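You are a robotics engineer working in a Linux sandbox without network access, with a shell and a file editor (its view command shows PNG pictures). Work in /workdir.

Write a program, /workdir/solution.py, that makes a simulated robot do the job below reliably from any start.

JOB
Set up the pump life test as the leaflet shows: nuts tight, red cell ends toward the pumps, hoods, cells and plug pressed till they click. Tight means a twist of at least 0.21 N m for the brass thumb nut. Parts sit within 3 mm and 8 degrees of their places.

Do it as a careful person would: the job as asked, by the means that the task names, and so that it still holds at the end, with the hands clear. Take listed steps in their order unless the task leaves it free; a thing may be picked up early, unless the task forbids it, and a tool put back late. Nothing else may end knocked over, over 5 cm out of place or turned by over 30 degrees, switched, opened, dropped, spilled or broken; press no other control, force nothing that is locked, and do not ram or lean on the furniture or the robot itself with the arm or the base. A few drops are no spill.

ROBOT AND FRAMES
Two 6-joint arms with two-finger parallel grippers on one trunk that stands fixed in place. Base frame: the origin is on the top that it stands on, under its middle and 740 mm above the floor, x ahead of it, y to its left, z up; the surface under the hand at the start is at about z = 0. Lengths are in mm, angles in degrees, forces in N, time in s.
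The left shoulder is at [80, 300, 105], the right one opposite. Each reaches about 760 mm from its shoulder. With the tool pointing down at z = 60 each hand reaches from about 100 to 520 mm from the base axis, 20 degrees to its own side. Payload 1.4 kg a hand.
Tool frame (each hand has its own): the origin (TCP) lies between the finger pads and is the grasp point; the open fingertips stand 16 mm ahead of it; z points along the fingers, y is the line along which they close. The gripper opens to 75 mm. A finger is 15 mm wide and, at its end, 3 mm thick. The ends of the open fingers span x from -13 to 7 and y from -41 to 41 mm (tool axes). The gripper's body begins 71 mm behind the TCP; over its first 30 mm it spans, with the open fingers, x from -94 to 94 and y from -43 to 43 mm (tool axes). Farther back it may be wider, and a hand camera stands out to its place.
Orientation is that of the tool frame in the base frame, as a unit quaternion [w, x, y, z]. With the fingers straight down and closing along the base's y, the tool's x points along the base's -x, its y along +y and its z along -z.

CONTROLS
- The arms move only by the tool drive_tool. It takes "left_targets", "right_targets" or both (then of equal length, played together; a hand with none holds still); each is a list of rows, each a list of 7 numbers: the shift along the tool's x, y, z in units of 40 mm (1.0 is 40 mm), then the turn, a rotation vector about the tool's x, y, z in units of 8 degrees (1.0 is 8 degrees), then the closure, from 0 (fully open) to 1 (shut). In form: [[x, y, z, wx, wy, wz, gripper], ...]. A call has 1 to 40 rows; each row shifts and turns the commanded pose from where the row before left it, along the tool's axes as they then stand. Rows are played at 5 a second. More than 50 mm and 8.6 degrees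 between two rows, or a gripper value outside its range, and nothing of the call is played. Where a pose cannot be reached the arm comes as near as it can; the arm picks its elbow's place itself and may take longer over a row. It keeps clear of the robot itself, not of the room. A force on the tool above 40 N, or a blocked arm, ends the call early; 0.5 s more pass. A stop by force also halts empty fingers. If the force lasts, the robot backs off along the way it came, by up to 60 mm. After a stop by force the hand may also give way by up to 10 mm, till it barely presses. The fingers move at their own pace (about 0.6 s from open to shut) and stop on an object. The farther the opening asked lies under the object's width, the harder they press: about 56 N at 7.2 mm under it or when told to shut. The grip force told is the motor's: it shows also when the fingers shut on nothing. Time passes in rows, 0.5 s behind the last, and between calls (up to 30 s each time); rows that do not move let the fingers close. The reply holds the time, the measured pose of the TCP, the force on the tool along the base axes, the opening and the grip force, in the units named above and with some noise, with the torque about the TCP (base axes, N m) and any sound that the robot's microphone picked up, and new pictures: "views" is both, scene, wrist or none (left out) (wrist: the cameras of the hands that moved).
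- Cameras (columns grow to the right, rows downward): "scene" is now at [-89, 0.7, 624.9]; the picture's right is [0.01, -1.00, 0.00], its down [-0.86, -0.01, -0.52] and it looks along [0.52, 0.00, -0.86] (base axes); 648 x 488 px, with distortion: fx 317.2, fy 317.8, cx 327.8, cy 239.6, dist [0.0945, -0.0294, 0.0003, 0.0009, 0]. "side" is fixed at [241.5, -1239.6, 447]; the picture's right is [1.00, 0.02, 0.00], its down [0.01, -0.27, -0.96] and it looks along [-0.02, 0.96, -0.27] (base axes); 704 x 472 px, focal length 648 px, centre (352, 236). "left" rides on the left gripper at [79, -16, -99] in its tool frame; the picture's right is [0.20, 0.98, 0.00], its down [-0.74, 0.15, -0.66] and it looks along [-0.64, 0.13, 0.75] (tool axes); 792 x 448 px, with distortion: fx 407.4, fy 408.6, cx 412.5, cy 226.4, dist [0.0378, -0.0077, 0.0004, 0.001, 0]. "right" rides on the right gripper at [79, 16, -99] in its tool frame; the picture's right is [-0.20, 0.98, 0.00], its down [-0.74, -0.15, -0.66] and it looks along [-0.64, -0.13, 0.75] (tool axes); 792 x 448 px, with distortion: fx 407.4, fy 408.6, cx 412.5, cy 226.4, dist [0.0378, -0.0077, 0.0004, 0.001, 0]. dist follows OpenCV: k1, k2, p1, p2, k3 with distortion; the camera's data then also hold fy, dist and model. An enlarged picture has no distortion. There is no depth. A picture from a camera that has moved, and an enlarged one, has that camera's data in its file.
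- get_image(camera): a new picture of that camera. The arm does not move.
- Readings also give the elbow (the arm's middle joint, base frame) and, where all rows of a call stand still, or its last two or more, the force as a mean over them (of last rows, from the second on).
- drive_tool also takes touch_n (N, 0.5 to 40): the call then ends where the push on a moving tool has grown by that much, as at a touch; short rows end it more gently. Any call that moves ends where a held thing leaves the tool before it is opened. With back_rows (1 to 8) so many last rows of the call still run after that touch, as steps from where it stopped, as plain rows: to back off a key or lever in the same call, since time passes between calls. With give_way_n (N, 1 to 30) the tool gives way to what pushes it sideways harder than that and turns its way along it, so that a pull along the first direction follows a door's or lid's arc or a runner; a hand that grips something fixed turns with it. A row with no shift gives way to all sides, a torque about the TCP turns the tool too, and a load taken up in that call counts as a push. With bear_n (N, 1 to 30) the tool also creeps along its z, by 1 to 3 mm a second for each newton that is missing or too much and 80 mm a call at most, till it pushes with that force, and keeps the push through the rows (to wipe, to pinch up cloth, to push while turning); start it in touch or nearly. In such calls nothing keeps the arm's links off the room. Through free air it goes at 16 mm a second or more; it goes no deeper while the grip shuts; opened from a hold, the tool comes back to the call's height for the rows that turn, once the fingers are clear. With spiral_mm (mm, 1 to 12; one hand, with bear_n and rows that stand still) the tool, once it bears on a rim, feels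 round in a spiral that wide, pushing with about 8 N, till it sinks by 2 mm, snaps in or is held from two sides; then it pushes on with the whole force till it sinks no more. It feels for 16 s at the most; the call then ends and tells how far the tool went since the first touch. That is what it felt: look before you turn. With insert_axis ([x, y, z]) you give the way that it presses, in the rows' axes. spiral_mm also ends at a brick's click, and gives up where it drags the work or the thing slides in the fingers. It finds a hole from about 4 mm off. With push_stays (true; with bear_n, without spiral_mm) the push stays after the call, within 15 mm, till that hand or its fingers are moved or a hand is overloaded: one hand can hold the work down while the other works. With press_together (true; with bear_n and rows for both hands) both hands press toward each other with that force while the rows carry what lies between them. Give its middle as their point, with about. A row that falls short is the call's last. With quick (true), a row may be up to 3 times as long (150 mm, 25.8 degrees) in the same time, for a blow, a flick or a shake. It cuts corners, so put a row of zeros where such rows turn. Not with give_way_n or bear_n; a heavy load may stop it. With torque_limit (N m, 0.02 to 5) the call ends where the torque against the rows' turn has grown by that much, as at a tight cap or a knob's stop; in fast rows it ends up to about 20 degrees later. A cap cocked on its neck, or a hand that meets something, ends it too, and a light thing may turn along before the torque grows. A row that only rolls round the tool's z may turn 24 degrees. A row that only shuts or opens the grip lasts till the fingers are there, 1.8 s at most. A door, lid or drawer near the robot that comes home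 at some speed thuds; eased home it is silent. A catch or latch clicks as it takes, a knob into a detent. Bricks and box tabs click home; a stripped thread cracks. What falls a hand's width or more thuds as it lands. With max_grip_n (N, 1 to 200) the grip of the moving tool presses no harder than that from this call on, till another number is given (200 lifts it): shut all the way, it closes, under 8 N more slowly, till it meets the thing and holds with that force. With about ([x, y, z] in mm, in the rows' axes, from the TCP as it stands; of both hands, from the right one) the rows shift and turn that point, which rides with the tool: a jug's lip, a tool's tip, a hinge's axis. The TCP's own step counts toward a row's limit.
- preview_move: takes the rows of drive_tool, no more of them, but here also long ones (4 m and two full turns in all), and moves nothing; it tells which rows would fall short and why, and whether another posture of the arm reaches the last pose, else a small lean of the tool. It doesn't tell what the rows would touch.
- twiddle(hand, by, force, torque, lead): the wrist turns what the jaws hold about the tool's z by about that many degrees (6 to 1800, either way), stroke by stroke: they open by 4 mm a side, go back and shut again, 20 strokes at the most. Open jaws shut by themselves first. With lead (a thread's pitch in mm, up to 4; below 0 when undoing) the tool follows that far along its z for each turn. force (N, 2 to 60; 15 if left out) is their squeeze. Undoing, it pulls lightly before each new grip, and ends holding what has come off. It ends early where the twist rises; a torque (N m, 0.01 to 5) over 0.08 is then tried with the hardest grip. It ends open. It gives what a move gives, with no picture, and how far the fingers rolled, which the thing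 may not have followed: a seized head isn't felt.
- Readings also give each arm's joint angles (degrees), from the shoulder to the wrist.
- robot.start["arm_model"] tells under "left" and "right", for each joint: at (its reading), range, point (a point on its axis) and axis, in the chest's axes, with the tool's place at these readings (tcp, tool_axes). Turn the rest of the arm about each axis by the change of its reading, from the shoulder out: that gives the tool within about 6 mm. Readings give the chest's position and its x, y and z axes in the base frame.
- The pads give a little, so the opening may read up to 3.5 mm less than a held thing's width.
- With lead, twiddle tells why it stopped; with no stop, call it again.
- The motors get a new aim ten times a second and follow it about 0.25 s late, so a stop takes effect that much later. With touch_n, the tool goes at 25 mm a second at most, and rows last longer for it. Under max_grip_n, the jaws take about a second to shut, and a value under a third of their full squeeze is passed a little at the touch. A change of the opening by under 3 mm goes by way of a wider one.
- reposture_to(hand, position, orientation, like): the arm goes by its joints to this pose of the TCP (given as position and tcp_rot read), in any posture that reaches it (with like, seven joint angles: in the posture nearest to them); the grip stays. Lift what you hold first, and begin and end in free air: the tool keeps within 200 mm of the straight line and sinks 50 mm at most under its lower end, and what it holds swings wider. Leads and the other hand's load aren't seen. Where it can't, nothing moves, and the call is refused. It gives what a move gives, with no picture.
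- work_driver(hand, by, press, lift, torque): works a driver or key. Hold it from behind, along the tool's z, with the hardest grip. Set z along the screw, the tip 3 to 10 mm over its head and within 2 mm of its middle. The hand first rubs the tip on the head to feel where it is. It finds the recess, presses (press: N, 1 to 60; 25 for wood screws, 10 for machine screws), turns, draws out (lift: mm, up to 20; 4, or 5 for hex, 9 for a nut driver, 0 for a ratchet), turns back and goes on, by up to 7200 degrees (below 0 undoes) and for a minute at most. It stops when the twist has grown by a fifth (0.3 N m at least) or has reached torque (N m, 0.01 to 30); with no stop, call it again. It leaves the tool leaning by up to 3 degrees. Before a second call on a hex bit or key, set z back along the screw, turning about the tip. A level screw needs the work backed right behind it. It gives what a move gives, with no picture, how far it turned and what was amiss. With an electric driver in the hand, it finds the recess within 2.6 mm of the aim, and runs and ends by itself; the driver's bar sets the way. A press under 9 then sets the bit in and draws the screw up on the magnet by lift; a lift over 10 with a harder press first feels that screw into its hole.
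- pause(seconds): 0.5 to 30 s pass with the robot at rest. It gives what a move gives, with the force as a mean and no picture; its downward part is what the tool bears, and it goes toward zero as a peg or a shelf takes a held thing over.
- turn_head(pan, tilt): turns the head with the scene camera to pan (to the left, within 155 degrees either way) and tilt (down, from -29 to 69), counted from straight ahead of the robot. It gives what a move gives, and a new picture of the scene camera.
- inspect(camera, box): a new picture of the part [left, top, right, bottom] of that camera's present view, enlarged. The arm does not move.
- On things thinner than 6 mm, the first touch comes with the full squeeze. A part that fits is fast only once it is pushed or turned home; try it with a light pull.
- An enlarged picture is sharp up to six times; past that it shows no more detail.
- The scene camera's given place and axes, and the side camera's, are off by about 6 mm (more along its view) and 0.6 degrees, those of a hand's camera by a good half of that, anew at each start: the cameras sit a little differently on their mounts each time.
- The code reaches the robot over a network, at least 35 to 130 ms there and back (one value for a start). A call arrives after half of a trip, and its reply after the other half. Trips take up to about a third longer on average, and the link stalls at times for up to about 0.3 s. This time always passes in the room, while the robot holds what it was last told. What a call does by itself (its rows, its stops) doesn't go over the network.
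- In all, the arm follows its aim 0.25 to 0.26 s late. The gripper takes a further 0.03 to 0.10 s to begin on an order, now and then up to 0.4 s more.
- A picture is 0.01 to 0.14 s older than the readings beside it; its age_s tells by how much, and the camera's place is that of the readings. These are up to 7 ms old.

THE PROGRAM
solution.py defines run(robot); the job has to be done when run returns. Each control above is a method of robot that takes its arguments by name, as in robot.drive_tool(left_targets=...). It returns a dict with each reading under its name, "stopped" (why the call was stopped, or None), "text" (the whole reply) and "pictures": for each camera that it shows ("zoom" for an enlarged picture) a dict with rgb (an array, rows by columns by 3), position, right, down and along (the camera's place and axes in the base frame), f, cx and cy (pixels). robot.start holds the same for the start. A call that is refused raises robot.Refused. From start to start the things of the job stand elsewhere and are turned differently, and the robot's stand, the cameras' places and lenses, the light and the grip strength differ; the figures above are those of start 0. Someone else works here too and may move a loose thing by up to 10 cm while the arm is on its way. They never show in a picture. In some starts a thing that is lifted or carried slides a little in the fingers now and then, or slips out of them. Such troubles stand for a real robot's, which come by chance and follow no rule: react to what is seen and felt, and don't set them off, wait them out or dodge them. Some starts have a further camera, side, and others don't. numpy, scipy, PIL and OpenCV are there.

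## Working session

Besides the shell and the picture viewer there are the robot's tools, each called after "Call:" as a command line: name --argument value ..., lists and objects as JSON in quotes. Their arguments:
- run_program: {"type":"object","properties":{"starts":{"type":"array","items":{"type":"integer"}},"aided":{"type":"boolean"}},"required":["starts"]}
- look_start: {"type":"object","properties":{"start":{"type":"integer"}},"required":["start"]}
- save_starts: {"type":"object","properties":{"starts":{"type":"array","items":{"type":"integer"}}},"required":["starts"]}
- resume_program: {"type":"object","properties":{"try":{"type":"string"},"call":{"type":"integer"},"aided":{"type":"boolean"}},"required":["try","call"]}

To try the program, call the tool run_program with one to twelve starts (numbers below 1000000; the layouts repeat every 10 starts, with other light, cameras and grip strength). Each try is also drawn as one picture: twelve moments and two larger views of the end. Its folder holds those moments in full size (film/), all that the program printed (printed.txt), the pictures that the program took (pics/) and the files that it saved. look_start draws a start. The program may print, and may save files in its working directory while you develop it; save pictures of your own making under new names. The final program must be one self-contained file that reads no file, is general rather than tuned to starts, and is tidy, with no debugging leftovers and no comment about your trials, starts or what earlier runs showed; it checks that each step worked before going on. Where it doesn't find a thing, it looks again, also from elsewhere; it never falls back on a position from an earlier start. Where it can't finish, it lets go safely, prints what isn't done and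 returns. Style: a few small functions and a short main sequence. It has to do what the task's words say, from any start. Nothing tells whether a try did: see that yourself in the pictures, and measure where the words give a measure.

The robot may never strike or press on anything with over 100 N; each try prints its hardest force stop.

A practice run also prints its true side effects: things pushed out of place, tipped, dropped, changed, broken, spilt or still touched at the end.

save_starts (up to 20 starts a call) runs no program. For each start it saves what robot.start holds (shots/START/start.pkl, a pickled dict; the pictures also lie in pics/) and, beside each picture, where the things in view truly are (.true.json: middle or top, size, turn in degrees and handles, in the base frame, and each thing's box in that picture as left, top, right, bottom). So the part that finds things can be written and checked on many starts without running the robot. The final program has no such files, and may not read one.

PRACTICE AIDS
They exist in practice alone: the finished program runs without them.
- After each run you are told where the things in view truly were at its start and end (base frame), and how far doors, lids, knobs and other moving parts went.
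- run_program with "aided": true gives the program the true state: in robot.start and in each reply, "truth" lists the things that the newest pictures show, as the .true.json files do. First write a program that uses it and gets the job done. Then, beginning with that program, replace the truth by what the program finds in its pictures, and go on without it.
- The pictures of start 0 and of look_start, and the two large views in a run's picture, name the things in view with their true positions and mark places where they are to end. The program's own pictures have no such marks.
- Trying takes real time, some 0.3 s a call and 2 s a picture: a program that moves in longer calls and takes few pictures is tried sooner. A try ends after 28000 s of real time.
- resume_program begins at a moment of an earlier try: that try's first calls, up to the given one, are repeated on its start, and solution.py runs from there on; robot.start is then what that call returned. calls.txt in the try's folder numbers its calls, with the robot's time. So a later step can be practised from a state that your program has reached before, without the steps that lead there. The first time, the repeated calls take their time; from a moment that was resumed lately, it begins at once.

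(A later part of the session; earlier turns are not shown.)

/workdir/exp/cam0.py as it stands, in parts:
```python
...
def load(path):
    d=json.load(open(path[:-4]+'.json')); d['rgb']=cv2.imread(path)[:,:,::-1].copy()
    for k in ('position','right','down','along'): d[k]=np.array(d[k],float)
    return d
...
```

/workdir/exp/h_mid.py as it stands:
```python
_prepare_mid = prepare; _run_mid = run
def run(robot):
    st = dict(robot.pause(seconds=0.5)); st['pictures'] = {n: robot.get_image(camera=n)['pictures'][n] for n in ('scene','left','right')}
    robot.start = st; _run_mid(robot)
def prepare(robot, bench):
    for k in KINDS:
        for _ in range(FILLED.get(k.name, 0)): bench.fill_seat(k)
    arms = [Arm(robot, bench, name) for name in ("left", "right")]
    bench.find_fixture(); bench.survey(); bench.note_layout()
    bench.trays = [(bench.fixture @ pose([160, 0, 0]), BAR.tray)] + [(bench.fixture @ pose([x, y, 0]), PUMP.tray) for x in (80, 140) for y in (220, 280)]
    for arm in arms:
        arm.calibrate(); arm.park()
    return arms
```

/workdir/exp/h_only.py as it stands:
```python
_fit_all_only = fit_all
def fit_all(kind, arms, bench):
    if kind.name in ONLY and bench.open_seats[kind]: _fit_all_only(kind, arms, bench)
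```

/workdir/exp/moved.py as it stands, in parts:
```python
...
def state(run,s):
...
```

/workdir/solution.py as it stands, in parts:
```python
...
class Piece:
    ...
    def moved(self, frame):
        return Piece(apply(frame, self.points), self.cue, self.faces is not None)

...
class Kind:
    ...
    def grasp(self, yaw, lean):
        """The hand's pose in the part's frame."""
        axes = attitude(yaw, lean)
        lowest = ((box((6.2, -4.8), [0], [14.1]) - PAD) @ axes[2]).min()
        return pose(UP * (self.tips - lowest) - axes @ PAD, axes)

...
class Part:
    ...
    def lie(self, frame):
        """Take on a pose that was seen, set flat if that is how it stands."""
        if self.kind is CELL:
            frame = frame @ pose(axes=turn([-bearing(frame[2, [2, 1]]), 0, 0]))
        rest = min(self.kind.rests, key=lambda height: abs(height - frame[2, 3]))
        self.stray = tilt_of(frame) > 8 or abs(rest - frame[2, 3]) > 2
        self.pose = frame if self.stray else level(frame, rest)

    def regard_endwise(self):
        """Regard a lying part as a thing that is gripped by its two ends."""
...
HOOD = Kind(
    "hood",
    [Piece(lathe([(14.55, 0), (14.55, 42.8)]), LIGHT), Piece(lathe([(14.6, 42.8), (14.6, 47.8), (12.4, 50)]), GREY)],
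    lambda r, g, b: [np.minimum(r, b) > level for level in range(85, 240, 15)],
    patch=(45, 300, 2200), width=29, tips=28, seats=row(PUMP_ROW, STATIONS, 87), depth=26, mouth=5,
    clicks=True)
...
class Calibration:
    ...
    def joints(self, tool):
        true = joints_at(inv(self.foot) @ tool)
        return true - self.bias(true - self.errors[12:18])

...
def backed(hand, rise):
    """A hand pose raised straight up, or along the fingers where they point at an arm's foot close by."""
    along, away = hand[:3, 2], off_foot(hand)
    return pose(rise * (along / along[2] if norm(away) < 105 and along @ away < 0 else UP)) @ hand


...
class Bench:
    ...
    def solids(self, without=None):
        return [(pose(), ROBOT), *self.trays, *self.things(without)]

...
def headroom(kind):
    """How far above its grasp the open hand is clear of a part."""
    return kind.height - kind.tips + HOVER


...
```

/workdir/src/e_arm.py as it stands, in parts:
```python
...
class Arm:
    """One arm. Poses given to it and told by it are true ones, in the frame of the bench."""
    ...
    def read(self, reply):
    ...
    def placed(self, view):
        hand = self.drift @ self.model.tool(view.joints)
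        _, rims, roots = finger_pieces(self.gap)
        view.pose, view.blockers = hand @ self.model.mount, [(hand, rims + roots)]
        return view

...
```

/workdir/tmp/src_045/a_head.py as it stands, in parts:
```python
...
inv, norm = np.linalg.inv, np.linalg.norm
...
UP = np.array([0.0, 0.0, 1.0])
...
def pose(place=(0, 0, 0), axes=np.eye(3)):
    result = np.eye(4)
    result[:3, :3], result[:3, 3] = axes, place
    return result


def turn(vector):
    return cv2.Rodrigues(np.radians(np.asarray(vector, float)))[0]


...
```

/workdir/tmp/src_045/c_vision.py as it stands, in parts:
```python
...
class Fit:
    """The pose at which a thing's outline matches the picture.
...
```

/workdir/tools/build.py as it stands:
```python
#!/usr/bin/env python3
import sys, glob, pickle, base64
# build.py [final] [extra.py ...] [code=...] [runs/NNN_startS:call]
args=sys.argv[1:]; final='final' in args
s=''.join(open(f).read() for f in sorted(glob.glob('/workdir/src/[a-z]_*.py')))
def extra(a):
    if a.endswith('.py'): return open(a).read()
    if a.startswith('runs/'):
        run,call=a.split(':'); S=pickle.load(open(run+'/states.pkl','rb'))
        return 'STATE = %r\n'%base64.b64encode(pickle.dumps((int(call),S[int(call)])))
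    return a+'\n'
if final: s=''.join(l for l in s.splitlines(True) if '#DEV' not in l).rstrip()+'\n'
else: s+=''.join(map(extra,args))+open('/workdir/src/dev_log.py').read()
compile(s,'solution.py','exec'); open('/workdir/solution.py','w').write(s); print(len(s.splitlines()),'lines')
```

Call:
resume_program --try "046_start60914" --call 749

```text
start 60914: the program ran to its end; ended at 1172 s after 77 calls; force stops 0; side effects: none; picture: runs/047_start60914/film.png
truly, at the start (base frame, mm): clamp bar middle [420.0, 45.0, 20.0], turned -90.0 degrees; contact socket middle [200.0, 329.0, 13.0], turned -85.0 degrees; green-banded pump middle [340.0, 325.0, 55.0], turned -90.0 degrees; contact socket middle [115.0, 199.0, 13.0], turned -104.0 degrees; green-banded pump middle [400.0, 325.0, 55.0], turned -20.0 degrees; contact socket middle [198.0, 267.0, 13.0], turned -125.0 degrees; green-banded pump middle [340.0, 265.0, 55.0], turned 50.0 degrees; contact socket middle [273.0, 301.0, 13.0], turned -91.0 degrees; green-banded pump middle [400.0, 265.0, 55.0], turned 120.0 degrees; blue battery cell middle [400.0, -148.0, 13.0], turned -90.0 degrees; mist hood middle [104.0, -43.0, 25.0], turned -104.0 degrees; blue battery cell middle [400.0, -194.0, 13.0], turned 90.0 degrees; mist hood middle [90.0, -123.0, 25.0], turned -95.0 degrees; blue battery cell middle [400.0, -240.0, 13.0], turned 90.0 degrees; mist hood middle [181.0, -149.0, 25.0], turned -62.0 degrees; blue battery cell middle [399.0, -286.0, 13.0], turned -91.0 degrees
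truly, at the end (base frame, mm): clamp bar middle [299.0, 46.0, 86.0], turned -90.0 degrees; contact socket middle [299.0, 20.0, 25.0], turned 161.0 degrees; green-banded pump middle [299.0, 19.0, 65.0], turned -166.0 degrees; contact socket middle [299.0, 120.0, 25.0], turned -147.0 degrees; green-banded pump middle [299.0, 120.0, 65.0], turned -52.0 degrees; contact socket middle [299.0, 70.0, 25.0], turned 149.0 degrees; green-banded pump middle [299.0, -29.0, 65.0], turned -11.0 degrees; contact socket middle [300.0, -29.0, 25.0], turned 156.0 degrees; green-banded pump middle [299.0, 70.0, 65.0], turned 89.0 degrees; blue battery cell middle [400.0, -148.0, 13.0], turned -90.0 degrees; mist hood middle [299.0, 121.0, 111.0], turned -51.0 degrees; blue battery cell middle [400.0, -194.0, 13.0], turned 90.0 degrees; mist hood middle [299.0, 21.0, 111.0], turned -95.0 degrees; blue battery cell middle [400.0, -240.0, 13.0], turned 90.0 degrees; mist hood middle [299.0, 71.0, 111.0], turned -37.0 degrees; blue battery cell middle [399.0, -286.0, 13.0], turned -91.0 degrees
Stopped, as the right hand's camera does not find the fixture. Not fitted: 1 hood, 4 cell, 1 plug.
```

```bash
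cd /workdir; L=runs/047_start60914/log.txt; grep -E "EXAMINED hood . True|MOVE|FAILED|gripped|refind|PRESSED|CRASH|GIVEUP|hold " $L | cut -c1-170 | head -24; grep " may " $L | head -8 | cut -c1-150
```

```text
[76 1171s 1138r] GIVEUP the right hand's camera does not find the fixture
```

```bash
cd /workdir && python3 - <<'E'
s=open('exp/h_mid.py').read()
s+='''
def sight_fixture(self, view, widely=False):
    self.placed(view)
    rolls, depths, reach = ((-8, -4, 0, 4, 8), (-12, 0, 12), 80) if widely else ((0,), (0,), 25)
    guesses = [view.pose @ pose(UP * depth, turn(UP * roll)) @ inv(view.pose) @ self.bench.fixture for roll in rolls for depth in depths]
    fits = [Fit(view, guess, self.bench.assembly, [20, 20, 20, 4, 4, 4], reach) for guess in guesses]
    return max((fit for fit in fits if fit.support > 0.5 and fit.count > 200), key=lambda fit: fit.support, default=None)
Arm.sight_fixture = sight_fixture
'''
open('exp/h_mid.py','w').write(s)
E
python3 tools/build.py "ONLY=['hood']; FILLED=dict(socket=4,pump=4,bar=1,nut=2,hood=3); DROPS={}; LAST='hood'" exp/h_drop.py exp/h_only.py exp/h_mid.py
```

```text
1963 lines
```

Call:
resume_program --try "046_start60914" --call 749

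```text
start 60914: the program ran to its end; ended at 1540 s after 258 calls; force stops 0; side effects: none; picture: runs/048_start60914/film.png
truly, at the start (base frame, mm): clamp bar middle [420.0, 45.0, 20.0], turned -90.0 degrees; contact socket middle [200.0, 329.0, 13.0], turned -85.0 degrees; green-banded pump middle [340.0, 325.0, 55.0], turned -90.0 degrees; contact socket middle [115.0, 199.0, 13.0], turned -104.0 degrees; green-banded pump middle [400.0, 325.0, 55.0], turned -20.0 degrees; contact socket middle [198.0, 267.0, 13.0], turned -125.0 degrees; green-banded pump middle [340.0, 265.0, 55.0], turned 50.0 degrees; contact socket middle [273.0, 301.0, 13.0], turned -91.0 degrees; green-banded pump middle [400.0, 265.0, 55.0], turned 120.0 degrees; blue battery cell middle [400.0, -148.0, 13.0], turned -90.0 degrees; mist hood middle [104.0, -43.0, 25.0], turned -104.0 degrees; blue battery cell middle [400.0, -194.0, 13.0], turned 90.0 degrees; mist hood middle [90.0, -123.0, 25.0], turned -95.0 degrees; blue battery cell middle [400.0, -240.0, 13.0], turned 90.0 degrees; mist hood middle [181.0, -149.0, 25.0], turned -62.0 degrees; blue battery cell middle [399.0, -286.0, 13.0], turned -91.0 degrees
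truly, at the end (base frame, mm): clamp bar middle [299.0, 46.0, 86.0], turned -90.0 degrees; contact socket middle [299.0, 20.0, 25.0], turned 161.0 degrees; green-banded pump middle [299.0, 19.0, 65.0], turned -166.0 degrees; contact socket middle [299.0, 120.0, 25.0], turned -147.0 degrees; green-banded pump middle [299.0, 120.0, 65.0], turned -52.0 degrees; contact socket middle [299.0, 70.0, 25.0], turned 149.0 degrees; green-banded pump middle [299.0, -29.0, 65.0], turned -11.0 degrees; contact socket middle [300.0, -29.0, 25.0], turned 156.0 degrees; green-banded pump middle [299.0, 70.0, 65.0], turned 89.0 degrees; blue battery cell middle [400.0, -148.0, 13.0], turned -90.0 degrees; mist hood middle [299.0, 121.0, 111.0], turned -51.0 degrees; blue battery cell middle [400.0, -194.0, 13.0], turned 90.0 degrees; mist hood middle [299.0, 21.0, 111.0], turned -95.0 degrees; blue battery cell middle [400.0, -240.0, 13.0], turned 90.0 degrees; mist hood middle [299.0, 71.0, 111.0], turned -37.0 degrees; blue battery cell middle [399.0, -286.0, 13.0], turned -91.0 degrees
Trying again, as no hood can be gripped.
GIVEUP hood no hood can be gripped
The pump life test is set up.
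```

```bash
cd /workdir; L=runs/048_start60914/log.txt; grep -E "EXAMINED hood . True|MOVE|FAILED|gripped|refind|PRESSED|CRASH|GIVEUP|hold " $L | cut -c1-170 | head -24; grep " may " $L | head -8 | cut -c1-150
```

```text
[133 1328s 405r] EXAMINED hood 3 True [ 139.71 -303.71   16.22] [ 0.13  0.99 -0.  ] True
[157 1340s 465r] FAILED no hood can be gripped ['fit_all', 'next_move', 'next_move']
[236 1515s 753r] EXAMINED hood 2 True [ 140.26 -309.65   13.01] [ 0.13  0.99 -0.01] True
[257 1515s 801r] GIVEUP hood no hood can be gripped
[137 1340s 424r] may right [ 137.6  -319.61   24.54] [-73.69  -7.27  50.14 -15.44   9.64 -17.18] True False
[138 1340s 424r] may right [ 137.49 -320.44   24.11] [-75.82   0.34  47.74 -14.48  10.53 -14.22] True False
[139 1340s 424r] may right [ 140.2  -320.37   24.89] [-64.31  -1.84  46.52 -13.53   5.1  -30.75] True False
[140 1340s 425r] may right [ 139.99 -321.27   24.43] [-67.69   4.67  44.42 -12.49   6.43 -27.35] True False
[141 1340s 431r] may right [ 144.47 -287.63   24.37] [ 52.     2.4   46.98 -12.91  -9.54  36.09] True False
[142 1340s 434r] may right [ 137.6  -319.61   24.54] [-73.69  -7.27  50.14 -15.44   9.64 -17.18] True False
[143 1340s 434r] may right [ 137.49 -320.44   24.11] [-75.82   0.34  47.74 -14.48  10.53 -14.22] True False
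[144 1340s 435r] may right [ 140.2  -320.37   24.89] [-64.31  -1.84  46.52 -13.53   5.1  -30.75] True False
```

```bash
cd /workdir && cp tmp/final_045.py solution.py; grep " may " runs/048_start60914/log.txt | sed -n 14,21p | cut -c1-130; cat > exp/end2.py <<'E'
import sys; sys.argv=sys.argv[:1]
exec(open('/workdir/exp/moved.py').read())
np.set_printoptions(precision=1,suppress=True,linewidth=200)
S=pickle.load(open('runs/048_start60914/states.pkl','rb'))
b,arms=state('',S[min(S)]); b.parts=[p for p in b.parts if p.kind is not HOOD]
P=pose([140,-304,14.6],turn(UP*82.5)@turn([0,90,0]))@pose(-HOOD.centre); p=Part(HOOD,P); p.lie(P); b.parts.append(p); p.regard_endwise(); k=p.kind
print(p.pose[:3,3],k.width,k.height,arms[1].model.foot[:3,3],arms[1].model.errors[12:18])
a=arms[1]
for yaw in (0,180):
    for lean in (-60,-52,-46,-40,-35,-28,-15,0,20,40,60):
        h=p.pose@k.grasp(yaw,lean); way=[a.model.joints(backed(h,z)) for z in (0,headroom(k))]
        if min(map(leeway,way))<-25: continue
        room=a.room(way,k.width+8,b.solids(p),table=-4)
        print(yaw,lean,way[0],way[1],'leeway %.1f'%min(map(leeway,way)),'room %.1f'%room[:,:-1].min(),room[:,:-1].min(0).argmin(),'own',room[:,-1])
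E
python3 exp/end2.py
```

```text
[150 1340s 452r] may right [ 145.41 -300.42   24.49] [ 38.85   1.36  46.59 -11.26  -6.56  52.47] True False
[151 1340s 455r] may right [ 137.6  -319.61   24.54] [-73.69  -7.27  50.14 -15.44   9.64 -17.18] True False
[152 1340s 455r] may right [ 137.49 -320.44   24.11] [-75.82   0.34  47.74 -14.48  10.53 -14.22] True False
[153 1340s 457r] may right [ 140.2  -320.37   24.89] [-64.31  -1.84  46.52 -13.53   5.1  -30.75] True False
[154 1340s 457r] may right [ 141.79 -308.48   24.86] [-62.27  -4.11  48.67 -13.61   6.18 -32.49] True False
[155 1340s 459r] may right [ 139.99 -321.27   24.43] [-67.69   4.67  44.42 -12.49   6.43 -27.35] True False
[156 1340s 460r] may right [ 141.57 -309.38   24.4 ] [-65.97   2.49  46.8  -12.87   7.48 -28.73] True False
[157 1340s 465r] may right [ 144.51 -300.72   19.87] [ -7.51   8.6   39.45 -12.81  -1.37   4.12] True False
[ 140.5 -300.4    0. ] 50.0 28.319512263474262 [  75.3 -288.9   -1.5] [-0.6  0.8 -0.4  0.4  1.  -3.6]
180 -60 [ -7.5  36.8  37.  -13.3  -1.6   3.9] [-7.4 38.6 21.1  0.8 -1.5  3.9] leeway -2.8 room -39.6 49 own [10.5 30.2]
180 -52 [ -7.5  28.4  40.5 -16.5  -1.6   4. ] [-7.4 29.  28.2 -4.8 -1.5  4. ] leeway 2.8 room -23.9 12 own [ 3.7 22.9]
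180 -46 [ -7.5  21.9  43.2 -18.8  -1.5   4.1] [-7.4 21.9 32.6 -8.2 -1.5  4. ] leeway 6.2 room -13.2 29 own [-2.2 16.4]
180 -40 [ -7.6  15.3  45.9 -20.9  -1.5   4.2] [ -7.5  14.9  36.5 -11.1  -1.4   4.1] leeway 9.1 room -2.5 29 own [-8.8  9.3]
180 -35 [ -7.6   9.6  48.2 -22.5  -1.5   4.3] [ -7.5   8.9  39.6 -13.2  -1.4   4.2] leeway 11.2 room 6.5 29 own [-14.8   3.1]
180 -28 [ -7.7   1.3  51.4 -24.6  -1.4   4.4] [ -7.6   0.3  43.6 -15.7  -1.4   4.3] leeway 13.7 room 8.3 18 own [-23.8  -6.2]
180 -15 [ -7.8 -14.9  57.2 -27.3  -1.3   4.6] [ -7.8 -16.3  50.2 -18.8  -1.3   4.6] leeway 16.8 room 8.1 18 own [-41.8 -24.2]
180 0 [ -8.2 -35.5  63.4 -28.   -1.    5.1] [ -8.2 -37.2  56.6 -19.5  -1.    5. ] leeway 17.5 room 7.7 18 own [-59.3 -43.8]
180 20 [-10.  -66.9  68.8 -22.1   0.    6.7] [ -9.9 -64.   61.2 -17.3   0.    6.6] leeway 15.3 room -2.6 46 own [-57.3 -57.9]
```

```bash
cd /workdir && cmp solution.py tmp/final_045.py && echo same && wc solution.py && cat exp/ends2.py && python3 exp/ends2.py 046 && ls -la tmp/ends.png
```

```text
same
 1787 10719 84820 solution.py
import sys,glob,cv2,numpy as np
exec(open('/workdir/exp/dev.py').read().split('def bundle')[0])
ims=[]
for d in sorted(glob.glob(f'runs/{sys.argv[1]}_*')):
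    key=lambda p:int(p.split('/')[-1].split('_')[0])
    z=sorted(glob.glob(d+'/pics/*_zoom.png'),key=key)[-3]; h=sorted(glob.glob(d+'/pics/*_right.png')+glob.glob(d+'/pics/*_left.png'),key=key)[-1]
    a=cv2.imread(z)[130:430,40:560]; b=cv2.resize(cv2.imread(h)[::-1,::-1][130:,230:530],(140,150))
    a[150:,380:]=b; ims.append(label(a.copy(),d.split('start')[1]))
mont(ims,4,'tmp/ends.png')
-rw-r--r-- 1 agent agent 3100820 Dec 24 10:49 tmp/ends.png
```

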